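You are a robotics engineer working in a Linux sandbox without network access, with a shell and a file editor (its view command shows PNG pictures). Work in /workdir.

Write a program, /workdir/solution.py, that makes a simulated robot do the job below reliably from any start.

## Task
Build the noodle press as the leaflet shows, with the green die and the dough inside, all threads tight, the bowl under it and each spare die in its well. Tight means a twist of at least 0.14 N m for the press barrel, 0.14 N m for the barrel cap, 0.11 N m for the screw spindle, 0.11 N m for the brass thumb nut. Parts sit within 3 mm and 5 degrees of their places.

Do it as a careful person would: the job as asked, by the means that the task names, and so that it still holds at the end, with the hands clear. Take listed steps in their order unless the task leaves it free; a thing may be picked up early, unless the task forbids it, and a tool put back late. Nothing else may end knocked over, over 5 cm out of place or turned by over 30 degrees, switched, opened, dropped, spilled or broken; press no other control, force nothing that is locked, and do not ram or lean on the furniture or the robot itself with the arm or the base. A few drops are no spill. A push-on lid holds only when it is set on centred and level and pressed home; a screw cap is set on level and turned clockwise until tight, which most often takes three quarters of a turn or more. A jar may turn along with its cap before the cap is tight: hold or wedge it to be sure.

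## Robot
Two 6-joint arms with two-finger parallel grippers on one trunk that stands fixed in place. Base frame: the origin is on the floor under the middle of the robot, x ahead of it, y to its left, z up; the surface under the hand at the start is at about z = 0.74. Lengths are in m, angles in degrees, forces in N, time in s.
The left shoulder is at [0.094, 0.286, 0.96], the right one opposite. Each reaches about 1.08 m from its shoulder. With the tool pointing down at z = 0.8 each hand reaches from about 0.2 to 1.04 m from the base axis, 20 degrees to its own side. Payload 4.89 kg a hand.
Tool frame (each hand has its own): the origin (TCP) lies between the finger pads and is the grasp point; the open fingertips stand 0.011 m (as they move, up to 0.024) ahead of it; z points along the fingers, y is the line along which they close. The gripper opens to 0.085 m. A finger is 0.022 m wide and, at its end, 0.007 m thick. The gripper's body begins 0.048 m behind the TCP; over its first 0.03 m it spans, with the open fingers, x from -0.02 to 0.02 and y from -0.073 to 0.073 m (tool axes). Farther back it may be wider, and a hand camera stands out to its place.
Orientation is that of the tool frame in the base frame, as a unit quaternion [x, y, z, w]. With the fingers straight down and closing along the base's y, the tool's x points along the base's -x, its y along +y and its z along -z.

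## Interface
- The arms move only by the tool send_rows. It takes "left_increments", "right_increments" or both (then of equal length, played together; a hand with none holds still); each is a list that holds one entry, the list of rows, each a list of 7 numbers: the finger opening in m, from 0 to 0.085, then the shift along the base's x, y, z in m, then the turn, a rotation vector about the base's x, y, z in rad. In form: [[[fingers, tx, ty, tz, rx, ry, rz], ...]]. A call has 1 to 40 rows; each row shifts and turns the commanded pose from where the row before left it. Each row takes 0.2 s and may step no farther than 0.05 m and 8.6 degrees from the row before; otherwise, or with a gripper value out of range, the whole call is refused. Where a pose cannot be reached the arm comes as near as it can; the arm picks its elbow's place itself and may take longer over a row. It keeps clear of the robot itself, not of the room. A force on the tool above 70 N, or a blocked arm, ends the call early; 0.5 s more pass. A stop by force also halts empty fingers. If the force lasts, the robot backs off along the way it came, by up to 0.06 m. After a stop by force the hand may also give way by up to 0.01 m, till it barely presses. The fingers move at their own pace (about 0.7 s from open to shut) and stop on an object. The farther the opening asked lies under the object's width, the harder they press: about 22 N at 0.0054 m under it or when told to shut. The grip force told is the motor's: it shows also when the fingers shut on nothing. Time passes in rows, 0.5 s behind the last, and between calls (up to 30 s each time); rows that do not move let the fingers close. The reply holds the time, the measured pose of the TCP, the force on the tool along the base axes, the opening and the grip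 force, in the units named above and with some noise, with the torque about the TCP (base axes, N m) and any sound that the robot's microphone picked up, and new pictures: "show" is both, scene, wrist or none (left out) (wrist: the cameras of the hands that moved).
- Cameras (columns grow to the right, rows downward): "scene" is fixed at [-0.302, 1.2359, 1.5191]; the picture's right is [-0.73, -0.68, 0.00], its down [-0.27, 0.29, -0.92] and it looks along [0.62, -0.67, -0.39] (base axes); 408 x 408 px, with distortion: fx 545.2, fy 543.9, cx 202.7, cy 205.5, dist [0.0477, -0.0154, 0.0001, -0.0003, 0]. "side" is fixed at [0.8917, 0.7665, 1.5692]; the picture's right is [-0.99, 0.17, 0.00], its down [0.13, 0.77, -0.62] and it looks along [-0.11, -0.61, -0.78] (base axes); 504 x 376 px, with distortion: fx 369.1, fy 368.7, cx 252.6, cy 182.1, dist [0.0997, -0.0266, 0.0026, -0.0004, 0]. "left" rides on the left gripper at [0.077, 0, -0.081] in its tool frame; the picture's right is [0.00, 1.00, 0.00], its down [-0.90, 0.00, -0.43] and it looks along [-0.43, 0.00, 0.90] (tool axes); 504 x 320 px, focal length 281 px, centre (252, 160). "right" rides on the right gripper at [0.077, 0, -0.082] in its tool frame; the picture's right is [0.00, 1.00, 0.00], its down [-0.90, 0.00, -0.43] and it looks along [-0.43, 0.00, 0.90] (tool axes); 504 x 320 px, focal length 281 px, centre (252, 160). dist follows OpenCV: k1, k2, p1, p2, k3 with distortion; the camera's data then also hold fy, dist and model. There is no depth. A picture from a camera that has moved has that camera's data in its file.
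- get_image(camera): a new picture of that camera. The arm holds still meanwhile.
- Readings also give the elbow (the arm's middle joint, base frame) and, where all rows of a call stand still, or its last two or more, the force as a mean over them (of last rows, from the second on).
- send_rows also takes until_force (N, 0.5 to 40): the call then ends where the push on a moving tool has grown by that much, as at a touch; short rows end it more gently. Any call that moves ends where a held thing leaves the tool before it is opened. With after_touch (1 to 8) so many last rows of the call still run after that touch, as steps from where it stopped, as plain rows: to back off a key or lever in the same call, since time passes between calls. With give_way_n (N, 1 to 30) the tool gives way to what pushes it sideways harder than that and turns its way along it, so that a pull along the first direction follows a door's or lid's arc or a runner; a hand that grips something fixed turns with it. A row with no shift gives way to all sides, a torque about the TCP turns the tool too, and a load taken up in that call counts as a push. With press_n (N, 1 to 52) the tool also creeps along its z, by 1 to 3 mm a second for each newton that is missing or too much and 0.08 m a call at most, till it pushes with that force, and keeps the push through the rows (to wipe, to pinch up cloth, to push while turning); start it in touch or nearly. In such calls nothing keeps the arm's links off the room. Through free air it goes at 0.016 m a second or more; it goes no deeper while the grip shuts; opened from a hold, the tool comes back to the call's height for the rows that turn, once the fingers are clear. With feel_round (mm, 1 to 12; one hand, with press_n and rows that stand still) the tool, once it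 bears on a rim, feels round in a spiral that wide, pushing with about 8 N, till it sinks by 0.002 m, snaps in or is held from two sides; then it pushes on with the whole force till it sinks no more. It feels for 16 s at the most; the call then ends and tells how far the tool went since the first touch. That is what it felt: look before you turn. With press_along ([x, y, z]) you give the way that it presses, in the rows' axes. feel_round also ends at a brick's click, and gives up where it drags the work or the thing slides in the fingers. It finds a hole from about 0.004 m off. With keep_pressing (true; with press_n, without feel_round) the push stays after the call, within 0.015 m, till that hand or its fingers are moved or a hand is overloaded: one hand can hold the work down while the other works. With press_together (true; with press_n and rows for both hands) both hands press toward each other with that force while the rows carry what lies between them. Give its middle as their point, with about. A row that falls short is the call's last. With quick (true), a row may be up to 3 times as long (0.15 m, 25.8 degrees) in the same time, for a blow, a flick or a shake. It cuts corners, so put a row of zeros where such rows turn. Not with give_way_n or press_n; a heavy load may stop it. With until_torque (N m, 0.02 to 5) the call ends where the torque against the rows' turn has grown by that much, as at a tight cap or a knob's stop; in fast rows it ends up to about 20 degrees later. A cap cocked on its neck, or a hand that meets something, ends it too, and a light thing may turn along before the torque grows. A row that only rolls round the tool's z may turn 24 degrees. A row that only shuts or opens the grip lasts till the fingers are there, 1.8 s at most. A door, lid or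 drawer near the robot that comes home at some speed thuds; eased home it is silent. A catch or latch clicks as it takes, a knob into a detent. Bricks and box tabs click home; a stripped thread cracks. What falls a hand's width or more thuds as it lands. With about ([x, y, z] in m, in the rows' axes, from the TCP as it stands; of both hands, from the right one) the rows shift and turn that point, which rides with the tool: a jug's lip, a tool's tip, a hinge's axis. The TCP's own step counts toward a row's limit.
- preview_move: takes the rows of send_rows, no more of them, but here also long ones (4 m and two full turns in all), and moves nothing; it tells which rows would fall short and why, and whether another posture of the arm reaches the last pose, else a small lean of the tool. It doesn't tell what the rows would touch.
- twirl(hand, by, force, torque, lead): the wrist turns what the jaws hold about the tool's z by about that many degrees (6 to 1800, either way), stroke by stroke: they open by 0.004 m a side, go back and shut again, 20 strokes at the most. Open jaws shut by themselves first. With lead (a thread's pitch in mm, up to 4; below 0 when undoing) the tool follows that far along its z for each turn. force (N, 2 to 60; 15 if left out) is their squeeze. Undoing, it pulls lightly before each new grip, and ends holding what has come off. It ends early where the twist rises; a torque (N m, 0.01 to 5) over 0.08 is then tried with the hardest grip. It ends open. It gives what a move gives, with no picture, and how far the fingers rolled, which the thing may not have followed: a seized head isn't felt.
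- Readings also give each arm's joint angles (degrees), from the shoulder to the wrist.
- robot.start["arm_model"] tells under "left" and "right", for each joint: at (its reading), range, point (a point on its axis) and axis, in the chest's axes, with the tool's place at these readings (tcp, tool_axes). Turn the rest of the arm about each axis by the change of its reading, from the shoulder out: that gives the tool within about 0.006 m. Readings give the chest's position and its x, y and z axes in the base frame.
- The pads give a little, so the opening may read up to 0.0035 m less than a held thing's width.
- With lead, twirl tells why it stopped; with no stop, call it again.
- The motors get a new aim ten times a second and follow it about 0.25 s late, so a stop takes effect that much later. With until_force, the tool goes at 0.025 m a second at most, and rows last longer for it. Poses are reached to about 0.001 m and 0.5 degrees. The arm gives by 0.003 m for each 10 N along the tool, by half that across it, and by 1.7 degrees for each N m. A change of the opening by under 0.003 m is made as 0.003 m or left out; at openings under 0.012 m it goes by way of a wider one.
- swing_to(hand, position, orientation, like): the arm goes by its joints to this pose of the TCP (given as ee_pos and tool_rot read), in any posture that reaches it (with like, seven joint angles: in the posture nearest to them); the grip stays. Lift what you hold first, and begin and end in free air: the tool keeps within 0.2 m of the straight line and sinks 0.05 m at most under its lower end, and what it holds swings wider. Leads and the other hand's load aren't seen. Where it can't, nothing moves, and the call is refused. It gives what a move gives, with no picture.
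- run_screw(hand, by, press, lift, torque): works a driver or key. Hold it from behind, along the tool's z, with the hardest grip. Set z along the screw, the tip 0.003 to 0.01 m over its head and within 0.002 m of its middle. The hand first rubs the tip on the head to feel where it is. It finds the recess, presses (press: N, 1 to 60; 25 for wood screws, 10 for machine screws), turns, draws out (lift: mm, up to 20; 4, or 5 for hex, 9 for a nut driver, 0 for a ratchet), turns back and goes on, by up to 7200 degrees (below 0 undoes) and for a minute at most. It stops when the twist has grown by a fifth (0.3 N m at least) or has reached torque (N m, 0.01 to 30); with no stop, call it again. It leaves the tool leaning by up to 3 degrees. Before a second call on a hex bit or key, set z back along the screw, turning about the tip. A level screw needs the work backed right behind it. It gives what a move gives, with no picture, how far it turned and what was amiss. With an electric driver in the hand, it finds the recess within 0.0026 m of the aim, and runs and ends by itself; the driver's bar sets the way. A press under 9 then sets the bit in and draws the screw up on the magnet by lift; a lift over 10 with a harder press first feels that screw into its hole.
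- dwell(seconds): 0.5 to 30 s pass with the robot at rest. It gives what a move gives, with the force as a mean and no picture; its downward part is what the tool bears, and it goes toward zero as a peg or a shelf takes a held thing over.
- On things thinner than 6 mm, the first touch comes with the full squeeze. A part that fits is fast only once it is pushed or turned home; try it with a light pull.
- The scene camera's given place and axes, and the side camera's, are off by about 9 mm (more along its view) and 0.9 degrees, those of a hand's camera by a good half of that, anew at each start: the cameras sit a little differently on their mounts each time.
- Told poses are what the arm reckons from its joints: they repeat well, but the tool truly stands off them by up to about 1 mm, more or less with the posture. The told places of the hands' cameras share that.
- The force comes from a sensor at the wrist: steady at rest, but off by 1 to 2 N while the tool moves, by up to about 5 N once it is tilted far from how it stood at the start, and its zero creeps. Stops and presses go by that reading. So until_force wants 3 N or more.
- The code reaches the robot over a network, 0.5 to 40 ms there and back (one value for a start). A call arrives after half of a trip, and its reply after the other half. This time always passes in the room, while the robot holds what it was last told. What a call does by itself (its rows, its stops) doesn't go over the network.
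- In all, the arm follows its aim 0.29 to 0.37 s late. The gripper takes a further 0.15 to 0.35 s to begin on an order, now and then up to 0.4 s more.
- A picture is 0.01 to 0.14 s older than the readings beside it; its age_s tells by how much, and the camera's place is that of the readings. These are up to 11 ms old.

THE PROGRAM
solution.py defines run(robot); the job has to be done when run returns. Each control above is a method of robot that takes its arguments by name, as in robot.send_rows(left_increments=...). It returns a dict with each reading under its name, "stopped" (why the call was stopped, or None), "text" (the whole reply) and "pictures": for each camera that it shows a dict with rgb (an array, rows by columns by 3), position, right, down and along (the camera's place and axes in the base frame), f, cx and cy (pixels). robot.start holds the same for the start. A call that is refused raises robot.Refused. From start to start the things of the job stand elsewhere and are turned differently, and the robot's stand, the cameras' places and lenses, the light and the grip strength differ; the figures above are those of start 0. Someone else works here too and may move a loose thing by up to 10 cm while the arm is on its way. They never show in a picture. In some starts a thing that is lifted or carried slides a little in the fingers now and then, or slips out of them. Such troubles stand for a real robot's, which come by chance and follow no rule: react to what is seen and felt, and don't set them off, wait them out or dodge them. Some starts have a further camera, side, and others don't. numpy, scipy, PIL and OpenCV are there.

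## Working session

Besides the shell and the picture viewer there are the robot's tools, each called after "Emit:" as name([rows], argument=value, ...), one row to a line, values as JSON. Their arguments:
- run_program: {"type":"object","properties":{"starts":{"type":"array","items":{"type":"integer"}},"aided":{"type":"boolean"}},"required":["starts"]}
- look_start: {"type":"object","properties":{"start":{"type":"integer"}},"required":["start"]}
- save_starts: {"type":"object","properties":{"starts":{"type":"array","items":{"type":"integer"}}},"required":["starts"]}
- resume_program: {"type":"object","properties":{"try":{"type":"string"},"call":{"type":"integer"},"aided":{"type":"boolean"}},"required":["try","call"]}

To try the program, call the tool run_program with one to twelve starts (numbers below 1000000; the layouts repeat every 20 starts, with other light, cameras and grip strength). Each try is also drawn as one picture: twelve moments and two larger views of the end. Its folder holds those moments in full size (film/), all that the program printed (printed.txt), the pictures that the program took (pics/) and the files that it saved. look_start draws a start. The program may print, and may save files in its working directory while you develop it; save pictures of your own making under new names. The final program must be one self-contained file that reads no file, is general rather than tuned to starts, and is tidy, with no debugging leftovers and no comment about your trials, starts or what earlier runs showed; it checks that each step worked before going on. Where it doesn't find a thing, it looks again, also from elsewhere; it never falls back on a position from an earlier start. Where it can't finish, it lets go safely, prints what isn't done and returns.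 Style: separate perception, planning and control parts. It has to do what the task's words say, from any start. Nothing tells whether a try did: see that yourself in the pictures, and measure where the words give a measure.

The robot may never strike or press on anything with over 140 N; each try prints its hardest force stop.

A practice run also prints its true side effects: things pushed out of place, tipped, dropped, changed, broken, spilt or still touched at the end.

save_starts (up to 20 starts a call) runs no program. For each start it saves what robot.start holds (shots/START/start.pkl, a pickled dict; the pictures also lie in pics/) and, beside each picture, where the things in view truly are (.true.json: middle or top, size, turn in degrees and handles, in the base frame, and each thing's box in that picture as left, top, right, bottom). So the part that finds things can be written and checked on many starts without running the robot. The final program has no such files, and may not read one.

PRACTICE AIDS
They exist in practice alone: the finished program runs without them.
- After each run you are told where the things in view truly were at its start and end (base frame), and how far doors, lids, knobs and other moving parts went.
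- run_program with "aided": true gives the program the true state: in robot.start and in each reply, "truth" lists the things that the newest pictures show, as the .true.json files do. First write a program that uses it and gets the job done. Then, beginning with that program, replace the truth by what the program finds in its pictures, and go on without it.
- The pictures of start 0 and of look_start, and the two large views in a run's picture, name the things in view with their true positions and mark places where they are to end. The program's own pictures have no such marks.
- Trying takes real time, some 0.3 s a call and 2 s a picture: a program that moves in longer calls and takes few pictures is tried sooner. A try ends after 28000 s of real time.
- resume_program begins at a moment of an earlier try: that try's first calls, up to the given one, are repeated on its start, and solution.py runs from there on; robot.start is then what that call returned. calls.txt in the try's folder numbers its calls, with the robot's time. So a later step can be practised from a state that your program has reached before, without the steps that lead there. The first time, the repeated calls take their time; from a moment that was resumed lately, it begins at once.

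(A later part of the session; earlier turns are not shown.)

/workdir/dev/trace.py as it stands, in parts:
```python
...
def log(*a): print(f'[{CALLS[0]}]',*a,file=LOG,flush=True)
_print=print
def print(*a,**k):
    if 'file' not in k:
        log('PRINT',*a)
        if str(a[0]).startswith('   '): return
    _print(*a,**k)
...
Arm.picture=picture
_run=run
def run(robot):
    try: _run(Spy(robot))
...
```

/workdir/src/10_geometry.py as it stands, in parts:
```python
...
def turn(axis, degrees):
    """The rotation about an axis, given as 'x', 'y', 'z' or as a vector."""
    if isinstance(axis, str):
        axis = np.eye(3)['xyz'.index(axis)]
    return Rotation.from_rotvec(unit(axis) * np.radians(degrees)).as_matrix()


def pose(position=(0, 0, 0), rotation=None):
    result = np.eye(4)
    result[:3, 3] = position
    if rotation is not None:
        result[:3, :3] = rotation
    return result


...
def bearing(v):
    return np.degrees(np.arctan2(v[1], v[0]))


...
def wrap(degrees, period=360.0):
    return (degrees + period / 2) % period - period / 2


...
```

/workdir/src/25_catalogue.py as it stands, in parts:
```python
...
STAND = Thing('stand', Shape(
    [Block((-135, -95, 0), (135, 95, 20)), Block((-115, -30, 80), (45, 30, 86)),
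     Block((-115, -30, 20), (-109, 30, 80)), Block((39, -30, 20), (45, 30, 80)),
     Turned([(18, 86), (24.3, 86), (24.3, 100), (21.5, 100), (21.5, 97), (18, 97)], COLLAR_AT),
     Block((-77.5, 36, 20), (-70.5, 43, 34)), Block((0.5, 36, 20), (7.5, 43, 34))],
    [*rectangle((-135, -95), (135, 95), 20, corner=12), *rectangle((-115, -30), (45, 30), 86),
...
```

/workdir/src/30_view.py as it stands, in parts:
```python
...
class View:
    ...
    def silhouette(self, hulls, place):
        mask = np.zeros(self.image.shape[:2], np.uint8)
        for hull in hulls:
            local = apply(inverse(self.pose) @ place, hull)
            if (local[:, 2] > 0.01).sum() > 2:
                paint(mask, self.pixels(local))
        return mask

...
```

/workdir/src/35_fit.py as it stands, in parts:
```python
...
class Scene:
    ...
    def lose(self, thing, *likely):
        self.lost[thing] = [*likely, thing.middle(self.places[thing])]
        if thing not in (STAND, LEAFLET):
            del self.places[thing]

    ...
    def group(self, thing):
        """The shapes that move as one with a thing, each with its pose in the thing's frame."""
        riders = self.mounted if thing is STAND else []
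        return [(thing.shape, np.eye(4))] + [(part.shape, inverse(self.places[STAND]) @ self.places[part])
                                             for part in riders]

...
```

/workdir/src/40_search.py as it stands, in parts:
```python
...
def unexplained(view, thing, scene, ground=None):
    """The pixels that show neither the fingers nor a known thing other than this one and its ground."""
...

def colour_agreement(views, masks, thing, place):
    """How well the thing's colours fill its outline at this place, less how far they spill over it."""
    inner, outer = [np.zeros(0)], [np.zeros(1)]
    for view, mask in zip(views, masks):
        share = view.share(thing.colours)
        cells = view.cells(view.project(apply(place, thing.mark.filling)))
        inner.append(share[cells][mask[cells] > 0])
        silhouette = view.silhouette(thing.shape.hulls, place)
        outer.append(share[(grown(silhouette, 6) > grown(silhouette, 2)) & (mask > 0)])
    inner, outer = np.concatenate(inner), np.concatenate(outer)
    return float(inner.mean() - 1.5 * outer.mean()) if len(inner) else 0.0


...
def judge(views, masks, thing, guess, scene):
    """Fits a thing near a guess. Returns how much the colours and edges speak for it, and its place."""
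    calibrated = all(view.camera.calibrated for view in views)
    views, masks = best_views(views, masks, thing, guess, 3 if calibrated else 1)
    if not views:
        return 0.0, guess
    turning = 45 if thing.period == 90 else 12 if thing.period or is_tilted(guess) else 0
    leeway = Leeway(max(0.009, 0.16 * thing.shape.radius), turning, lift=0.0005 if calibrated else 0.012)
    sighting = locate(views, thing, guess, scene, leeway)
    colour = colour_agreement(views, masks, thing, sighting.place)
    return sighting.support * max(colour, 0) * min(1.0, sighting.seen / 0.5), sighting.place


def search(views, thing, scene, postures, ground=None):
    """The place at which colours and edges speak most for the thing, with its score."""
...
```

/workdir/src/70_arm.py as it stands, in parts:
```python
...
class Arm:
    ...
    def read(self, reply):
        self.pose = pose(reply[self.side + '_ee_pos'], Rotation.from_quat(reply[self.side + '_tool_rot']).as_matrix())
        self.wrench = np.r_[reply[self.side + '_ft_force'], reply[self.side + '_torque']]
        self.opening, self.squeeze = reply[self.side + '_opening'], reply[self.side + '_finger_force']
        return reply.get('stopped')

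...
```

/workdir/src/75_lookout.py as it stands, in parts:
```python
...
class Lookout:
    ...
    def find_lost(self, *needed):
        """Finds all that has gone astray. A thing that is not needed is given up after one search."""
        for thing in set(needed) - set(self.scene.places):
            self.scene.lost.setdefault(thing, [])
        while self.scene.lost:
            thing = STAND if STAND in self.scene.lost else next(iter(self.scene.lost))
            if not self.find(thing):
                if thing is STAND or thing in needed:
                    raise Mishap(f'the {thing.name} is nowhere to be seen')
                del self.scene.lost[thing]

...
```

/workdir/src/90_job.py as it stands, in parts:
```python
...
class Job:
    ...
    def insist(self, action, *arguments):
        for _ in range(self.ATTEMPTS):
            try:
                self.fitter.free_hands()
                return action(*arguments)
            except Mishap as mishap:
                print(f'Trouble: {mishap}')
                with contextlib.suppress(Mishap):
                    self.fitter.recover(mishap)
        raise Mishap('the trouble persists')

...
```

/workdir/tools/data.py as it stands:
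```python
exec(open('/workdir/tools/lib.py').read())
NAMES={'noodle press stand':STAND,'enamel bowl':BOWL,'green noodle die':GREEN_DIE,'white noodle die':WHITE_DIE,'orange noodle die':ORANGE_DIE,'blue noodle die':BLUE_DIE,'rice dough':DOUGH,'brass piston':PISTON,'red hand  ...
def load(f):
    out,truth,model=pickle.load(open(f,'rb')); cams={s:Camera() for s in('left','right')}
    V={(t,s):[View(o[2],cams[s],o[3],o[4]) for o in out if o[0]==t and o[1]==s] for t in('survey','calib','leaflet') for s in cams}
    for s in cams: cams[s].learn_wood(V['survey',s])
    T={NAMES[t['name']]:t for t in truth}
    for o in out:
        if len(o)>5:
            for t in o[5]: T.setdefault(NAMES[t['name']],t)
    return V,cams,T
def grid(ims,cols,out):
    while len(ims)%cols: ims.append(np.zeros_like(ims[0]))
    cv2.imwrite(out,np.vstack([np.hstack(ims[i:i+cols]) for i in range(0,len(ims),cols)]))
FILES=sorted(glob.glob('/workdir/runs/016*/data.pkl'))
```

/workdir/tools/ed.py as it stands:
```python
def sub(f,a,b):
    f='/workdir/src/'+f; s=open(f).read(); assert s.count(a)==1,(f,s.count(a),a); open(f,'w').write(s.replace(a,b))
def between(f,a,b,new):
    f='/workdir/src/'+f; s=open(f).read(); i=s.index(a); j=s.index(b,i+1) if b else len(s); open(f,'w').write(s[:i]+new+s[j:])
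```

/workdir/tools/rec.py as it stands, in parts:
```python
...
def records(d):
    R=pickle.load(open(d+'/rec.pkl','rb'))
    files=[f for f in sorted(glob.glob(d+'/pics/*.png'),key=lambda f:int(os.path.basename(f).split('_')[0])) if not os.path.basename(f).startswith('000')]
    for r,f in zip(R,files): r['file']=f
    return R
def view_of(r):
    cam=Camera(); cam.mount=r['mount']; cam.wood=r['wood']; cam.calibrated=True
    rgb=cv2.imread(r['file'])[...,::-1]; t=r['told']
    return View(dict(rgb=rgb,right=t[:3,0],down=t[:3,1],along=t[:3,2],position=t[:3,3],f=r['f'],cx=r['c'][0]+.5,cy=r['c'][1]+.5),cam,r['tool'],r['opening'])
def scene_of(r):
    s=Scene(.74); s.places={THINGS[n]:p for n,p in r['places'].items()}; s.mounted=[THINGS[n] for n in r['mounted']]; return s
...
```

```bash
cd /workdir && cat > /tmp/c.py <<'E'
exec(open('/workdir/tools/rec.py').read())
def test(d,lo,n):
    R=records('/workdir/runs/'+d); rs=[r for r in R if r['call']>=lo][:n]
    sc=scene_of(rs[0]); sc.top=next(q['top'] for q in R if q['top'] is not None)
    views=[view_of(r) for r in rs]; t=[r['truth']['stand'] for r in rs if 'stand' in r['truth']][0]
    old=sc.places[STAND]; sc.lose(STAND)
    t0=time.time(); p,s=search(views,STAND,sc,STAND.postures)
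    print(d,[r['call'] for r in rs][::max(n-1,1)],len(sc.mounted),'score %.2f'%s,'err',np.round((p[:2,3]-t['centre'][:2])*1e3,1),round(wrap(bearing(p[:3,0])-t['yaw']),1),'moved',np.round((old[:2,3]-t['centre'][:2])*1e3),round(wrap(bearing(old[:3,0])-t['yaw'])),'tilt',t['tilt'],round(time.time()-t0))
for a in [('030_start157',317,12),('030_start158',308,12),('030_start159',271,12),('030_start160',247,12),('030_start161',399,12),('028_start140',304,12),('028_start144',302,12),('030_start157',176,1),('030_start157',270,1),('030_start161',378,1),('030_start161',382,1),('028_start142',360,1),('028_start149',316,1),('028_start149',327,1),('028_start141',312,1),('028_start141',314,1),('028_start144',256,1)]: test(*a)
E
python3 /tmp/c.py
```

```text
030_start157 [317, 340] 8 score 0.38 err [-1.1 -0.4] -0.0 moved [ 95. -16.] 2 tilt 0 12
030_start158 [308, 331] 9 score 0.51 err [0.7 0.2] -0.2 moved [ 84. 285.] 116 tilt 0 8
030_start159 [271, 294] 8 score 0.38 err [-0.6 -0.1] 0.4 moved [ 281. -314.] -6 tilt 0 11
030_start160 [247, 269] 5 score 0.27 err [0.9 3. ] 1.8 moved [290. -93.] 3 tilt 5 6
030_start161 [399, 421] 11 score 0.32 err [1.1 2. ] -0.2 moved [  2. -21.] 0 tilt 0 15
028_start140 [304, 327] 9 score 0.48 err [ 0.5 -0.5] 0.0 moved [ 1. -1.] 0 tilt 0 7
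028_start144 [302, 325] 9 score 0.47 err [-0.5  0.3] -0.1 moved [-1.  0.] 0 tilt 0 7
030_start157 [176] 5 score 0.13 err [-14.6 134.9] 179.9 moved [ 1. -0.] 0 tilt 0 2Traceback (most recent call last):
  File "/tmp/c.py", line 9, in <module>
    for a in [('030_start157',317,12),('030_start158',308,12),('030_start159',271,12),('030_start160',247,12),('030_start161',399,12),('028_start140',304,12),('028_start144',302,12),('030_start157',176,1),('030_start157',270,1),('030_start161',378,1),('030_start161',382,1),('028_start142',360,1),('028_start149',316,1),('028_start149',327,1),('028_start141',312,1),('028_start141',314,1),('028_start144',256,1)]: test(*a)
                                                                                                                                                                                                                                                                                                                                                                                                                              ~~~~^^^^
  File "/tmp/c.py", line 8, in test
    print(d,[r['call'] for r in rs][::max(n-1,1)],len(sc.mounted),'score %.2f'%s,'err',np.round((p[:2,3]-t['centre'][:2])*1e3,1),round(wrap(bearing(p[:3,0])-t['yaw']),1),'moved',np.round((old[:2,3]-t['centre'][:2])*1e3),round(wrap(bearing(old[:3,0])-t['yaw'])),'tilt',t['tilt'],round(time.time()-t0))
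                                                                                                 ~^^^^^^
TypeError: 'NoneType' object is not subscriptable
```

```bash
cd /workdir && python3 - <<'E'
exec(open('/workdir/tools/ed.py').read())
sub('40_search.py','''def colour_agreement(views, masks, thing, place):
    """How well the thing's colours fill its outline at this place, less how far they spill over it."""
    inner, outer = [np.zeros(0)], [np.zeros(1)]
    for view, mask in zip(views, masks):
        share = view.share(thing.colours)
''','''def colour_agreement(views, masks, thing, place, scene):
    """How well the thing's colours fill its outline at this place, less how far they spill over it."""
    inner, outer = [np.zeros(0)], [np.zeros(1)]
    for view, mask in zip(views, masks):
        for rider, relative in scene.group(thing)[1:]:
            mask = mask & (1 - view.silhouette(rider.hulls, place @ relative))
        share = view.share(thing.colours)
''')
sub('40_search.py',"colour_agreement(views, masks, thing, sighting.place)","colour_agreement(views, masks, thing, sighting.place, scene)")
E
python3 build.py dev/trace.py; cat > /tmp/c.py <<'E'
exec(open('/workdir/tools/rec.py').read())
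_ca=colour_agreement; _lo=locate; last={}
def colour_agreement(*a): last['c']=_ca(*a); return last['c']
def locate(*a): last['s']=_lo(*a); return last['s']
def test(d,lo,n):
    R=records('/workdir/runs/'+d); rs=[r for r in R if r['call']>=lo][:n]
    sc=scene_of(rs[0]); sc.top=next(q['top'] for q in R if q['top'] is not None)
    views=[view_of(r) for r in rs]; t=[r['truth']['stand'] for r in rs if 'stand' in r['truth']][0]
    old=sc.places[STAND]; sc.lose(STAND)
    t0=time.time(); p,s=search(views,STAND,sc,STAND.postures)
    T=pose([*t['centre'][:2],.74],turn('z',t['yaw']))
    j=judge(views,[unexplained(v,STAND,sc) for v in views],STAND,T,sc)[0]
    print(d,[r['call'] for r in rs][::max(n-1,1)],len(sc.mounted),'score %.2f'%s,'err',p is not None and (np.round((p[:2,3]-t['centre'][:2])*1e3,1),round(wrap(bearing(p[:3,0])-t['yaw']),1)),'true: %.2f sup %.2f seen %.2f col %.2f'%(j,last['s'].support,last['s'].seen,last['c']),np.round(rs[0]['told'][:3,3]-T[:3,3],2))
for a in [('030_start157',317,12),('030_start158',308,12),('030_start159',271,12),('030_start160',247,12),('030_start161',399,12),('028_start140',304,12),('028_start144',302,12),('030_start157',176,1),('030_start157',270,1),('030_start161',378,1),('030_start161',382,1),('028_start142',360,1),('028_start149',316,1),('028_start149',327,1),('028_start141',312,1),('028_start141',314,1),('028_start144',256,1)]: test(*a)
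E
python3 /tmp/c.py
```

```text
030_start157 [317, 340] 8 score 0.52 err (array([-1.1, -0.4]), np.float64(-0.0)) true: 0.52 sup 0.57 seen 0.61 col 0.91 [-0.08  0.37  0.36]
030_start158 [308, 331] 9 score 0.64 err (array([0.7, 0.2]), np.float64(-0.2)) true: 0.63 sup 0.72 seen 0.49 col 0.90 [-0.04  0.01  0.36]
030_start159 [271, 294] 8 score 0.53 err (array([-0.6, -0.1]), np.float64(0.4)) true: 0.53 sup 0.58 seen 0.69 col 0.91 [ 0.08 -0.23  0.36]
030_start160 [247, 269] 5 score 0.33 err (array([0.9, 3. ]), np.float64(1.8)) true: 0.34 sup 0.54 seen 0.39 col 0.80 [-0.14 -0.24  0.41]
030_start161 [399, 421] 11 score 0.49 err (array([1.1, 2. ]), np.float64(-0.2)) true: 0.49 sup 0.66 seen 0.42 col 0.89 [-0.3  -0.01  0.41]
028_start140 [304, 327] 9 score 0.62 err (array([ 0.5, -0.5]), np.float64(0.0)) true: 0.62 sup 0.72 seen 0.46 col 0.93 [-0.37  0.04  0.41]
028_start144 [302, 325] 9 score 0.65 err (array([-0.5,  0.3]), np.float64(-0.1)) true: 0.65 sup 0.74 seen 0.51 col 0.88 [-0.13 -0.17  0.36]
030_start157 [176] 5 score 0.09 err (array([35.1, 63.4]), np.float64(-124.9)) true: 0.18 sup 0.57 seen 0.17 col 0.91 [0.06 0.21 0.36]
030_start157 [270] 7 score 0.00 err False true: 0.06 sup 0.69 seen 0.06 col 0.83 [-0.19  0.17  0.36]
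030_start161 [378] 11 score 0.00 err False true: 0.08 sup 0.88 seen 0.05 col 0.91 [ 0.   -0.41  0.36]
030_start161 [382] 11 score 0.00 err False true: 0.00 sup 0.88 seen 0.05 col 0.91 [ 0.   -0.41  0.36]
028_start142 [360] 11 score 0.21 err (array([-0.1,  0.2]), np.float64(0.1)) true: 0.21 sup 0.80 seen 0.17 col 0.78 [ 0.08 -0.22  0.36]
028_start149 [316] 10 score 0.13 err (array([-10.6,  -6.6]), np.float64(6.3)) true: 0.27 sup 0.83 seen 0.17 col 0.95 [-0.16 -0.34  0.36]
028_start149 [327] 10 score 0.10 err (array([-17. , -11.8]), np.float64(10.4)) true: 0.27 sup 0.81 seen 0.17 col 0.96 [-0.16 -0.34  0.36]
028_start141 [312] 9 score 0.64 err (array([-0.8, -0.7]), np.float64(0.3)) true: 0.64 sup 0.74 seen 0.48 col 0.90 [-0.    0.04  0.36]
028_start141 [314] 9 score 0.69 err (array([-0.7, -0.8]), np.float64(0.2)) true: 0.69 sup 0.76 seen 0.55 col 0.91 [-0.    0.04  0.36]
028_start144 [256] 8 score 0.45 err (array([-0.2,  0.5]), np.float64(0.0)) true: 0.45 sup 0.75 seen 0.34 col 0.89 [-0.15  0.17  0.36]
```

```bash
cd /workdir && python3 - <<'E'
exec(open('/workdir/tools/ed.py').read())
sub('75_lookout.py','''                if thing is STAND or thing in needed:
                    raise Mishap''','''                if thing is STAND or thing in needed:
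                    self.scene.lose(STAND)      # it may have moved, with the thing on it
                    raise Mishap''')
sub('90_job.py','''    except Mishap as mishap:
        print(f'Giving up: {mishap}')
''','''    except Exception as error:
        print(f'Giving up: {error}')
''')
s=open('/workdir/dev/trace.py').read()
s=s.replace("_run=run\n","""_build=Job.build
def build(self):
    try: _build(self)
    except Mishap: raise
    except Exception: log(traceback.format_exc()); _print(traceback.format_exc()[-700:]); raise
Job.build=build
_run=run
""")
open('/workdir/dev/trace.py','w').write(s)
E
python3 build.py dev/trace.py && python3 -c "import ast;ast.parse(open('solution.py').read())" && cp -r src /tmp/src_031
```

```text
(no output)
```

Emit:
run_program(starts=[150,151,152,153,157,158,159,160,161,162,163,164], aided=true)

```text
start 150: the program ran to its end; ended at 1189 s after 385 calls; force stops 0; side effects: none; picture: runs/031_start150/film.png
truly, at the start (base frame, m): noodle press stand middle [0.694, 0.009, 0.79], turned -98.0 degrees; enamel bowl middle [0.448, 0.287, 0.762], turned 17.0 degrees; green noodle die middle [0.336, -0.277, 0.746], turned -178.0 degrees; white noodle die middle [0.538, -0.059, 0.746], turned -110.0 degrees; orange noodle die middle [0.678, -0.322, 0.746], turned 68.0 degrees; blue noodle die middle [0.405, -0.068, 0.746], turned 162.0 degrees; rice dough middle [0.64, 0.426, 0.761], turned -7.0 degrees; brass piston middle [0.508, 0.132, 0.754], turned 145.0 degrees; red hand wheel middle [0.531, -0.412, 0.746], turned 104.0 degrees; press barrel middle [0.613, 0.25, 0.767], turned 17.0 degrees; barrel cap middle [0.728, 0.215, 0.754], turned -61.0 degrees; screw spindle middle [0.532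, 0.004, 0.752], turned 157.0 degrees; brass thumb nut middle [0.409, 0.071, 0.749], turned -80.0 degrees; spindle holder middle [0.535, -0.19, 0.755], turned -90.0 degrees; green saucer middle [0.67, 0.35, 0.743], turned -90.0 degrees
truly, at the end (base frame, m): noodle press stand middle [0.693, 0.009, 0.79], turned -98.0 degrees; enamel bowl middle [0.699, 0.044, 0.782], turned 39.0 degrees; green noodle die middle [0.699, 0.044, 0.843], turned -172.0 degrees; white noodle die middle [0.621, -0.079, 0.762], turned -179.0 degrees; orange noodle die middle [0.68, -0.087, 0.762], turned 134.0 degrees; blue noodle die middle [0.739, -0.097, 0.762], turned 109.0 degrees; rice dough middle [0.699, 0.044, 0.87], turned -7.0 degrees; brass piston middle [0.699, 0.044, 0.905], turned 158.0 degrees; red hand wheel middle [0.699, 0.044, 0.994], turned -50.0 degrees; press barrel middle [0.699, 0.044, 0.875], turned -84.0 degrees; barrel cap middle [0.699, 0.044, 0.923], turned 125.0 degrees; screw spindle middle [0.699, 0.044, 0.967], turned -52.0 degrees; brass thumb nut middle [0.699, 0.044, 1.009], turned 18.0 degrees
Trouble: the cap slid in the fingers
Trouble: the wheel slid in the fingers
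The noodle press is built.
calls 385 s 1445

start 151: the program ran to its end; ended at 1112 s after 345 calls; force stops 0; side effects: none; picture: runs/031_start151/film.png
truly, at the start (base frame, m): noodle press stand middle [0.695, -0.109, 0.79], turned -85.0 degrees; enamel bowl middle [0.473, 0.265, 0.762], turned 155.0 degrees; green noodle die middle [0.478, -0.471, 0.746], turned 135.0 degrees; white noodle die middle [0.464, -0.218, 0.746], turned -58.0 degrees; orange noodle die middle [0.773, -0.296, 0.746], turned -108.0 degrees; blue noodle die middle [0.672, -0.336, 0.746], turned 110.0 degrees; rice dough middle [0.597, 0.249, 0.761], turned -99.0 degrees; brass piston middle [0.544, -0.014, 0.754], turned 66.0 degrees; red hand wheel middle [0.622, -0.477, 0.746], turned -163.0 degrees; press barrel middle [0.846, 0.167, 0.767], turned 100.0 degrees; barrel cap middle [0.484, 0.084, 0.754], turned 72.0 degrees; screw spindle middle [0.546, -0.167, 0.752], turned -46.0 degrees; brass thumb nut middle [0.433, -0.075, 0.749], turned -84.0 degrees; spindle holder middle [0.535, -0.34, 0.755], turned -90.0 degrees; green saucer middle [0.67, 0.2, 0.743], turned -90.0 degrees; leaflet middle [0.953, -0.308, 0.873], turned -89.0 degrees
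truly, at the end (base frame, m): noodle press stand middle [0.695, -0.109, 0.79], turned -86.0 degrees; enamel bowl middle [0.692, -0.073, 0.782], turned 115.0 degrees; green noodle die middle [0.692, -0.073, 0.843], turned 141.0 degrees; white noodle die middle [0.643, -0.212, 0.762], turned -56.0 degrees; orange noodle die middle [0.703, -0.206, 0.762], turned -43.0 degrees; blue noodle die middle [0.763, -0.201, 0.762], turned 115.0 degrees; rice dough middle [0.693, -0.072, 0.87], turned -100.0 degrees; brass piston middle [0.693, -0.074, 0.905], turned 78.0 degrees; red hand wheel middle [0.692, -0.074, 0.994], turned -69.0 degrees; press barrel middle [0.692, -0.074, 0.875], turned -100.0 degrees; barrel cap middle [0.692, -0.074, 0.923], turned 166.0 degrees; screw spindle middle [0.692, -0.074, 0.967], turned -71.0 degrees; brass thumb nut middle [0.692, -0.074, 1.009], turned 7.0 degrees; spindle holder middle [0.535, -0.34, 0.755], turned -90.0 degrees
The noodle press is built.
calls 345 s 1392

start 152: the program ran to its end; ended at 1079 s after 335 calls; force stops 0; side effects: none; picture: runs/031_start152/film.png
truly, at the start (base frame, m): noodle press stand middle [0.719, -0.091, 0.79], turned -86.0 degrees; enamel bowl middle [0.469, -0.015, 0.762], turned -14.0 degrees; green noodle die middle [0.473, -0.126, 0.746], turned -25.0 degrees; white noodle die middle [0.793, -0.47, 0.746], turned -147.0 degrees; orange noodle die middle [0.766, -0.279, 0.746], turned 135.0 degrees; blue noodle die middle [0.559, -0.392, 0.746], turned 155.0 degrees; rice dough middle [0.615, 0.325, 0.761], turned -109.0 degrees; brass piston middle [0.606, 0.135, 0.754], turned -3.0 degrees; red hand wheel middle [0.429, -0.389, 0.746], turned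 134.0 degrees; press barrel middle [0.894, 0.123, 0.767], turned -129.0 degrees; barrel cap middle [0.491, 0.166, 0.754], turned -28.0 degrees; screw spindle middle [0.414, -0.243, 0.752], turned -161.0 degrees; brass thumb nut middle [0.698, 0.114, 0.749], turned 45.0 degrees; spindle holder middle [0.585, -0.29, 0.755], turned -90.0 degrees; green saucer middle [0.72, 0.25, 0.743], turned -90.0 degrees
truly, at the end (base frame, m): noodle press stand middle [0.719, -0.091, 0.79], turned -86.0 degrees; enamel bowl middle [0.718, -0.056, 0.782], turned -67.0 degrees; green noodle die middle [0.717, -0.056, 0.843], turned -21.0 degrees; white noodle die middle [0.666, -0.194, 0.762], turned -113.0 degrees; orange noodle die middle [0.727, -0.19, 0.762], turned -161.0 degrees; blue noodle die middle [0.786, -0.185, 0.762], turned 159.0 degrees; rice dough middle [0.718, -0.057, 0.87], turned -100.0 degrees; brass piston middle [0.717, -0.056, 0.905], turned 4.0 degrees; red hand wheel middle [0.717, -0.056, 0.994], turned -97.0 degrees; press barrel middle [0.717, -0.056, 0.875], turned 154.0 degrees; barrel cap middle [0.717, -0.056, 0.923], turned 68.0 degrees; screw spindle middle [0.717, -0.056, 0.967], turned -99.0 degrees; brass thumb nut middle [0.717, -0.056, 1.009], turned 137.0 degrees
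The noodle press is built.
calls 335 s 1398

start 153: the program ran to its end; ended at 1085 s after 334 calls; force stops 0; side effects: none; picture: runs/031_start153/film.png
truly, at the start (base frame, m): noodle press stand middle [0.701, -0.045, 0.79], turned -88.0 degrees; enamel bowl middle [0.401, 0.165, 0.762], turned -25.0 degrees; green noodle die middle [0.829, -0.311, 0.746], turned -166.0 degrees; white noodle die middle [0.818, -0.241, 0.746], turned 65.0 degrees; orange noodle die middle [0.853, 0.001, 0.746], turned 168.0 degrees; blue noodle die middle [0.421, -0.12, 0.746], turned 135.0 degrees; rice dough middle [0.914, 0.202, 0.761], turned 99.0 degrees; brass piston middle [0.821, 0.138, 0.754], turned -107.0 degrees; red hand wheel middle [0.583, -0.484, 0.746], turned -32.0 degrees; press barrel middle [0.94, 0.086, 0.767], turned 161.0 degrees; barrel cap middle [0.547, -0.038, 0.754], turned 26.0 degrees; screw spindle middle [0.523, -0.143, 0.752], turned 80.0 degrees; brass thumb nut middle [0.735, -0.342, 0.749], turned -49.0 degrees; spindle holder middle [0.585, -0.29, 0.755], turned -90.0 degrees; green saucer middle [0.72, 0.25, 0.743], turned -90.0 degrees; leaflet middle [0.98, -0.3, 0.873], turned -89.0 degrees
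truly, at the end (base frame, m): noodle press stand middle [0.7, -0.045, 0.79], turned -89.0 degrees; enamel bowl middle [0.701, -0.01, 0.782], turned 21.0 degrees; green noodle die middle [0.699, -0.011, 0.843], turned -164.0 degrees; white noodle die middle [0.643, -0.145, 0.762], turned 96.0 degrees; orange noodle die middle [0.703, -0.144, 0.762], turned -146.0 degrees; blue noodle die middle [0.763, -0.141, 0.762], turned 90.0 degrees; rice dough middle [0.7, -0.011, 0.87], turned 104.0 degrees; brass piston middle [0.699, -0.01, 0.905], turned -107.0 degrees; red hand wheel middle [0.7, -0.01, 0.994], turned 90.0 degrees; press barrel middle [0.7, -0.01, 0.875], turned 90.0 degrees; barrel cap middle [0.7, -0.01, 0.923], turned 115.0 degrees; screw spindle middle [0.7, -0.01, 0.967], turned 91.0 degrees; brass thumb nut middle [0.7, -0.01, 1.009], turned 45.0 degrees
The noodle press is built.
calls 334 s 1381

start 157: the program ran to its end; ended at 975 s after 339 calls; force stops 0; side effects: none; picture: runs/031_start157/film.png
truly, at the start (base frame, m): noodle press stand middle [0.803, 0.015, 0.79], turned -84.0 degrees; enamel bowl middle [0.719, 0.262, 0.762], turned -91.0 degrees; green noodle die middle [0.893, -0.333, 0.746], turned 68.0 degrees; white noodle die middle [0.597, -0.173, 0.746], turned 157.0 degrees; orange noodle die middle [0.836, -0.195, 0.746], turned -5.0 degrees; blue noodle die middle [0.625, 0.029, 0.746], turned 91.0 degrees; rice dough middle [0.979, 0.159, 0.761], turned 151.0 degrees; brass piston middle [0.612, 0.185, 0.754], turned -73.0 degrees; red hand wheel middle [0.702, -0.426, 0.746], turned 18.0 degrees; press barrel middle [0.868, 0.222, 0.767], turned -23.0 degrees; barrel cap middle [0.628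, 0.397, 0.754], turned 41.0 degrees; screw spindle middle [0.738, -0.289, 0.752], turned -130.0 degrees; brass thumb nut middle [0.597, -0.287, 0.749], turned 150.0 degrees; spindle holder middle [0.685, -0.19, 0.755], turned -90.0 degrees; green saucer middle [0.82, 0.35, 0.743], turned -90.0 degrees
truly, at the end (base frame, m): noodle press stand middle [0.803, 0.016, 0.79], turned -84.0 degrees; enamel bowl middle [0.8, 0.051, 0.782], turned -128.0 degrees; green noodle die middle [0.8, 0.05, 0.843], turned 73.0 degrees; white noodle die middle [0.77, -0.15, 0.746], turned 70.0 degrees; orange noodle die middle [0.812, -0.082, 0.762], turned 60.0 degrees; blue noodle die middle [0.872, -0.075, 0.762], turned 51.0 degrees; rice dough middle [0.8, 0.051, 0.87], turned 147.0 degrees; brass piston middle [0.8, 0.05, 0.905], turned -66.0 degrees; red hand wheel middle [0.675, -0.52, 0.746], turned 25.0 degrees; press barrel middle [0.8, 0.05, 0.875], turned 116.0 degrees; barrel cap middle [0.8, 0.05, 0.923], turned 136.0 degrees; screw spindle middle [0.8, 0.05, 0.967], turned -55.0 degrees; brass thumb nut middle [0.597, -0.287, 0.749], turned 150.0 degrees
Trouble: the white die left the fingers
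Trouble: the dough left the fingers
Trouble: the fingers missed the wheel
Trouble: there is no way to bring the wheel to its place
Trouble: there is no way to bring the wheel to its place
Trouble: there is no way to bring the wheel to its place
Trouble: there is no way to bring the wheel to its place
Trouble: there is no way to bring the wheel to its place
Trouble: there is no way to bring the wheel to its place
Trouble: there is no way to bring the wheel to its place
Trouble: there is no way to bring the wheel to its place
Trouble: there is no way to bring the wheel to its place
Trouble: there is no way to bring the wheel to its place
Trouble: there is no way to bring the wheel to its place
Giving up: the trouble persists
Not done: wheel, thumb nut
calls 339 s 1092

start 158: the program ran to its end; ended at 1115 s after 359 calls; force stops 0; side effects: none; picture: runs/031_start158/film.png
truly, at the start (base frame, m): noodle press stand middle [0.761, -0.069, 0.79], turned 90.0 degrees; enamel bowl middle [0.445, 0.168, 0.762], turned -177.0 degrees; green noodle die middle [0.722, -0.327, 0.746], turned -97.0 degrees; white noodle die middle [0.735, -0.497, 0.746], turned 166.0 degrees; orange noodle die middle [0.846, -0.328, 0.746], turned -16.0 degrees; blue noodle die middle [0.601, -0.207, 0.746], turned -61.0 degrees; rice dough middle [0.617, 0.145, 0.761], turned 142.0 degrees; brass piston middle [0.95, 0.146, 0.754], turned -76.0 degrees; red hand wheel middle [0.541, -0.532, 0.746], turned -4.0 degrees; press barrel middle [0.977, 0.025, 0.767], turned 115.0 degrees; barrel cap middle [0.542, 0.015, 0.754], turned -73.0 degrees; screw spindle middle [0.521, -0.329, 0.752], turned 142.0 degrees; brass thumb nut middle [0.611, -0.069,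 0.749], turned 67.0 degrees; green saucer middle [0.77, 0.2, 0.743], turned -90.0 degrees; spindle holder middle [0.635, -0.34, 0.755], turned -90.0 degrees
truly, at the end (base frame, m): noodle press stand middle [0.76, -0.069, 0.79], turned 90.0 degrees; enamel bowl middle [0.76, -0.104, 0.782], turned -178.0 degrees; green noodle die middle [0.76, -0.103, 0.843], turned -98.0 degrees; white noodle die middle [0.82, 0.03, 0.762], turned -165.0 degrees; orange noodle die middle [0.76, 0.029, 0.762], turned 60.0 degrees; blue noodle die middle [0.7, 0.029, 0.762], turned -91.0 degrees; rice dough middle [0.76, -0.103, 0.87], turned 136.0 degrees; brass piston middle [0.76, -0.103, 0.905], turned -77.0 degrees; red hand wheel middle [0.76, -0.104, 0.994], turned 109.0 degrees; press barrel middle [0.76, -0.104, 0.875], turned 92.0 degrees; barrel cap middle [0.76, -0.104, 0.923], turned 18.0 degrees; screw spindle middle [0.76, -0.104, 0.967], turned -75.0 degrees; brass thumb nut middle [0.76, -0.104, 1.009], turned 157.0 degrees
The noodle press is built.
calls 359 s 1429

start 159: the program ran to its end; ended at 1067 s after 342 calls; force stops 0; side effects: none; picture: runs/031_start159/film.png
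truly, at the start (base frame, m): noodle press stand middle [0.742, -0.017, 0.79], turned -93.0 degrees; enamel bowl middle [0.506, -0.035, 0.762], turned 164.0 degrees; green noodle die middle [0.582, -0.158, 0.746], turned 164.0 degrees; white noodle die middle [0.738, -0.216, 0.746], turned -141.0 degrees; orange noodle die middle [0.826, -0.237, 0.746], turned 121.0 degrees; blue noodle die middle [0.509, -0.155, 0.746], turned -178.0 degrees; rice dough middle [0.852, 0.278, 0.761], turned 122.0 degrees; brass piston middle [0.495, 0.283, 0.754], turned 11.0 degrees; red hand wheel middle [0.569, -0.368, 0.746], turned 180.0 degrees; press barrel middle [0.58, 0.426, 0.767], turned 149.0 degrees; barrel cap middle [0.581, 0.112, 0.754], turned 161.0 degrees; screw spindle middle [0.475, -0.249, 0.752], turned -167.0 degrees; brass thumb nut middle [0.745, -0.349, 0.749], turned -79.0 degrees; spindle holder middle [0.585, -0.24, 0.755], turned -90.0 degrees; green saucer middle [0.72, 0.3, 0.743], turned -90.0 degrees; leaflet middle [1.004, -0.302, 0.873], turned -87.0 degrees
truly, at the end (base frame, m): noodle press stand middle [0.741, -0.016, 0.79], turned -93.0 degrees; enamel bowl middle [0.744, 0.019, 0.782], turned 104.0 degrees; green noodle die middle [0.743, 0.018, 0.843], turned 161.0 degrees; white noodle die middle [0.676, -0.11, 0.762], turned -146.0 degrees; orange noodle die middle [0.735, -0.113, 0.762], turned 178.0 degrees; blue noodle die middle [0.796, -0.117, 0.762], turned 178.0 degrees; rice dough middle [0.744, 0.019, 0.87], turned 121.0 degrees; brass piston middle [0.743, 0.019, 0.905], turned 13.0 degrees; red hand wheel middle [0.743, 0.018, 0.994], turned -74.0 degrees; press barrel middle [0.743, 0.019, 0.875], turned 101.0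 degrees; barrel cap middle [0.743, 0.019, 0.923], turned -112.0 degrees; screw spindle middle [0.743, 0.019, 0.967], turned -78.0 degrees; brass thumb nut middle [0.743, 0.019, 1.009], turned 9.0 degrees
The noodle press is built.
calls 342 s 1320

start 160: the program ran to its end; ended at 1225 s after 405 calls; force stops 0; side effects: none; picture: runs/031_start160/film.png
truly, at the start (base frame, m): noodle press stand middle [0.796, 0.075, 0.79], turned -93.0 degrees; enamel bowl middle [0.629, 0.3, 0.762], turned 79.0 degrees; green noodle die middle [0.876, -0.244, 0.746], turned -134.0 degrees; white noodle die middle [0.888, -0.166, 0.746], turned -67.0 degrees; orange noodle die middle [0.794, -0.318, 0.746], turned 126.0 degrees; blue noodle die middle [0.584, -0.095, 0.746], turned 77.0 degrees; rice dough middle [0.892, 0.263, 0.761], turned 29.0 degrees; brass piston middle [0.954, 0.395, 0.754], turned 16.0 degrees; red hand wheel middle [0.61, -0.263, 0.746], turned -163.0 degrees; press barrel middle [0.984, 0.213, 0.767], turned 138.0 degrees; barrel cap middle [0.756, 0.519, 0.754], turned 171.0 degrees; screw spindle middle [0.829, -0.416, 0.752], turned -52.0 degrees; brass thumb nut middle [0.594, 0.075, 0.749], turned 170.0 degrees; spindle holder middle [0.685, -0.14, 0.755], turned -90.0 degrees; green saucer middle [0.82, 0.4, 0.743], turned -90.0 degrees
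truly, at the end (base frame, m): noodle press stand middle [0.795, 0.075, 0.79], turned -94.0 degrees; enamel bowl middle [0.798, 0.109, 0.782], turned 103.0 degrees; green noodle die middle [0.797, 0.111, 0.843], turned -138.0 degrees; white noodle die middle [0.729, -0.02, 0.762], turned -69.0 degrees; orange noodle die middle [0.789, -0.023, 0.762], turned -119.0 degrees; blue noodle die middle [0.849, -0.027, 0.762], turned -7.0 degrees; rice dough middle [0.797, 0.11, 0.87], turned 20.0 degrees; brass piston middle [0.797, 0.11, 0.905], turned 11.0 degrees; red hand wheel middle [0.797, 0.11, 0.994], turned -4.0 degrees; press barrel middle [0.798, 0.11, 0.875], turned 85.0 degrees; barrel cap middle [0.798, 0.11, 0.923], turned -102.0 degrees; screw spindle middle [0.798, 0.11, 0.967], turned 88.0 degrees; brass thumb nut middle [0.798, 0.11, 1.009], turned -103.0 degrees
Trouble: the orange die left the fingers
Trouble: the blue die left the fingers
Trouble: the blue die slid in the fingers
Trouble: the fingers missed the green die
The noodle press is built.
calls 405 s 1432

start 161: the program ran to its end; ended at 1203 s after 387 calls; force stops 0; side effects: none; picture: runs/031_start161/film.png
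truly, at the start (base frame, m): noodle press stand middle [0.675, 0.059, 0.79], turned -89.0 degrees; enamel bowl middle [0.469, 0.354, 0.762], turned -32.0 degrees; green noodle die middle [0.85, 0.006, 0.746], turned 102.0 degrees; white noodle die middle [0.467, 0.045, 0.746], turned 79.0 degrees; orange noodle die middle [0.477, -0.068, 0.746], turned 121.0 degrees; blue noodle die middle [0.618, -0.228, 0.746], turned -34.0 degrees; rice dough middle [0.801, 0.236, 0.761], turned -177.0 degrees; brass piston middle [0.513, 0.116, 0.754], turned 2.0 degrees; red hand wheel middle [0.489, -0.37, 0.746], turned -1.0 degrees; press barrel middle [0.82, 0.339, 0.767], turned -147.0 degrees; barrel cap middle [0.377, 0.075, 0.754], turned -69.0 degrees; screw spindle middle [0.342, -0.126, 0.752], turned 101.0 degrees; brass thumb nut middle [0.675, -0.328, 0.749], turned 18.0 degrees; spindle holder middle [0.535, -0.19, 0.755], turned -90.0 degrees; leaflet middle [0.925, -0.269, 0.873], turned -99.0 degrees; green saucer middle [0.67, 0.35, 0.743], turned -90.0 degrees
truly, at the end (base frame, m): noodle press stand middle [0.675, 0.059, 0.79], turned -89.0 degrees; enamel bowl middle [0.676, 0.094, 0.782], turned -18.0 degrees; green noodle die middle [0.675, 0.095, 0.843], turned 103.0 degrees; white noodle die middle [0.618, -0.039, 0.762], turned 124.0 degrees; orange noodle die middle [0.676, -0.039, 0.762], turned 151.0 degrees; blue noodle die middle [0.736, -0.037, 0.762], turned -27.0 degrees; rice dough middle [0.675, 0.095, 0.87], turned 179.0 degrees; brass piston middle [0.675, 0.095, 0.905], turned 3.0 degrees; red hand wheel middle [0.675, 0.094, 0.994], turned 111.0 degrees; press barrel middle [0.675, 0.094, 0.875], turned 147.0 degrees; barrel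 cap middle [0.675, 0.094, 0.923], turned 7.0 degrees; screw spindle middle [0.675, 0.094, 0.967], turned 107.0 degrees; brass thumb nut middle [0.675, 0.094, 1.009], turned 108.0 degrees
Trouble: the fingers missed the blue die
Trouble: the barrel left the fingers
The noodle press is built.
calls 387 s 1565

start 162: the program ran to its end; ended at 1259 s after 423 calls; force stops 0; side effects: none; picture: runs/031_start162/film.png
truly, at the start (base frame, m): noodle press stand middle [0.834, 0.029, 0.79], turned -91.0 degrees; enamel bowl middle [0.695, 0.422, 0.762], turned 3.0 degrees; green noodle die middle [0.831, -0.162, 0.746], turned 155.0 degrees; white noodle die middle [0.663, -0.088, 0.746], turned -147.0 degrees; orange noodle die middle [0.812, -0.272, 0.746], turned -112.0 degrees; blue noodle die middle [0.763, -0.392, 0.746], turned -149.0 degrees; rice dough middle [1.01, 0.155, 0.761], turned -169.0 degrees; brass piston middle [0.87, 0.238, 0.754], turned 57.0 degrees; red hand wheel middle [0.661, -0.294, 0.746], turned 102.0 degrees; press barrel middle [0.574, 0.139, 0.767], turned 136.0 degrees; barrel cap middle [0.821, 0.488, 0.754], turned 55.0 degrees; screw spindle middle [0.641, -0.413, 0.752], turned -20.0 degrees; brass thumb nut middle [0.905, -0.192, 0.749], turned 145.0 degrees; green saucer middle [0.82, 0.35, 0.743], turned -90.0 degrees; spindle holder middle [0.685, -0.19, 0.755], turned -90.0 degrees
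truly, at the end (base frame, m): noodle press stand middle [0.816, 0.03, 0.79], turned -92.0 degrees; enamel bowl middle [0.819, 0.064, 0.782], turned -55.0 degrees; green noodle die middle [0.817, 0.064, 0.843], turned 155.0 degrees; white noodle die middle [0.752, -0.067, 0.762], turned -150.0 degrees; orange noodle die middle [0.812, -0.069, 0.762], turned -55.0 degrees; blue noodle die middle [0.872, -0.071, 0.762], turned -145.0 degrees; rice dough middle [0.818, 0.063, 0.87], turned -172.0 degrees; brass piston middle [0.818, 0.064, 0.905], turned 51.0 degrees; red hand wheel middle [0.818, 0.065, 0.994], turned -82.0 degrees; press barrel middle [0.818, 0.065, 0.875], turned 57.0 degrees; barrel cap middle [0.818, 0.065, 0.923], turned 143.0 degrees; screw spindle middle [0.818, 0.065, 0.967], turned 95.0 degrees; brass thumb nut middle [0.818, 0.065, 1.009], turned -132.0 degrees
Trouble: the wheel left the fingers
The noodle press is built.
calls 423 s 1527

start 163: the program ran to its end; ended at 1160 s after 367 calls; force stops 0; side effects: none; picture: runs/031_start163/film.png
truly, at the start (base frame, m): noodle press stand middle [0.669, -0.092, 0.79], turned -91.0 degrees; enamel bowl middle [0.338, 0.084, 0.762], turned -38.0 degrees; green noodle die middle [0.77, -0.452, 0.746], turned 59.0 degrees; white noodle die middle [0.486, -0.216, 0.746], turned 88.0 degrees; orange noodle die middle [0.862, -0.013, 0.746], turned 1.0 degrees; blue noodle die middle [0.687, -0.434, 0.746], turned 133.0 degrees; rice dough middle [0.588, 0.216, 0.761], turned -52.0 degrees; brass piston middle [0.466, 0.334, 0.754], turned -1.0 degrees; red hand wheel middle [0.389, -0.466, 0.746], turned -179.0 degrees; press barrel middle [0.751, 0.144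, 0.767], turned 99.0 degrees; barrel cap middle [0.499, -0.109, 0.754], turned 4.0 degrees; screw spindle middle [0.349, -0.208, 0.752], turned -156.0 degrees; brass thumb nut middle [0.707, -0.288, 0.749], turned -51.0 degrees; spindle holder middle [0.535, -0.29, 0.755], turned -90.0 degrees; green saucer middle [0.67, 0.25, 0.743], turned -90.0 degrees; leaflet middle [0.917, -0.361, 0.873], turned -89.0 degrees
truly, at the end (base frame, m): noodle press stand middle [0.668, -0.092, 0.79], turned -92.0 degrees; enamel bowl middle [0.67, -0.057, 0.782], turned 19.0 degrees; green noodle die middle [0.669, -0.056, 0.843], turned 59.0 degrees; white noodle die middle [0.606, -0.188, 0.762], turned 116.0 degrees; orange noodle die middle [0.666, -0.19, 0.762], turned 45.0 degrees; blue noodle die middle [0.725, -0.192, 0.762], turned 133.0 degrees; rice dough middle [0.668, -0.057, 0.87], turned -58.0 degrees; brass piston middle [0.67, -0.057, 0.905], turned -3.0 degrees; red hand wheel middle [0.67, -0.057, 0.994], turned -73.0 degrees; press barrel middle [0.67, -0.057, 0.875], turned -106.0 degrees; barrel cap middle [0.67, -0.057, 0.923], turned 91.0 degrees; screw spindle middle [0.67, -0.057, 0.967], turned 14.0 degrees; brass thumb nut middle [0.67, -0.057, 1.009], turned 37.0 degrees; spindle holder middle [0.535, -0.29, 0.755], turned -90.0 degrees
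Trouble: the spindle slid in the fingers
The noodle press is built.
calls 367 s 1485

start 164: the program ran to its end; ended at 1097 s after 342 calls; force stops 0; side effects: none; picture: runs/031_start164/film.png
truly, at the start (base frame, m): noodle press stand middle [0.717, -0.123, 0.79], turned 179.0 degrees; enamel bowl middle [0.485, 0.181, 0.762], turned 75.0 degrees; green noodle die middle [0.828, -0.39, 0.746], turned -63.0 degrees; white noodle die middle [0.717, -0.425, 0.746], turned 127.0 degrees; orange noodle die middle [0.63, -0.455, 0.746], turned -177.0 degrees; blue noodle die middle [0.522, -0.066, 0.746], turned -36.0 degrees; rice dough middle [0.49, 0.297, 0.761], turned -136.0 degrees; brass piston middle [0.708, 0.328, 0.754], turned -120.0 degrees; red hand wheel middle [0.438, -0.236, 0.746], turned -14.0 degrees; press barrel middle [0.785, 0.094, 0.767], turned -104.0 degrees; barrel cap middle [0.567, 0.048, 0.754], turned 57.0 degrees; screw spindle middle [0.766, -0.299, 0.752], turned -78.0 degrees; brass thumb nut middle [0.662, -0.319, 0.749], turned -30.0 degrees; spindle holder middle [0.585, -0.29, 0.755], turned -90.0 degrees; green saucer middle [0.72, 0.25, 0.743], turned -90.0 degrees; leaflet middle [0.989, -0.321, 0.873], turned -91.0 degrees
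truly, at the end (base frame, m): noodle press stand middle [0.717, -0.123, 0.79], turned 179.0 degrees; enamel bowl middle [0.752, -0.124, 0.782], turned 71.0 degrees; green noodle die middle [0.753, -0.123, 0.843], turned -68.0 degrees; white noodle die middle [0.621, -0.061, 0.762], turned 126.0 degrees; orange noodle die middle [0.62, -0.12, 0.762], turned -177.0 degrees; blue noodle die middle [0.618, -0.181, 0.762], turned -38.0 degrees; rice dough middle [0.753, -0.125, 0.87], turned -135.0 degrees; brass piston middle [0.753, -0.124, 0.905], turned -122.0 degrees; red hand wheel middle [0.752, -0.124, 0.994], turned 60.0 degrees; press barrel middle [0.752, -0.124, 0.875], turned -105.0 degrees; barrel cap middle [0.752, -0.124, 0.923], turned 145.0 degrees; screw spindle middle [0.752, -0.124, 0.967], turned 59.0 degrees; brass thumb nut middle [0.752, -0.124, 1.009], turned 55.0 degrees
The noodle press is built.
calls 342 s 1317
```

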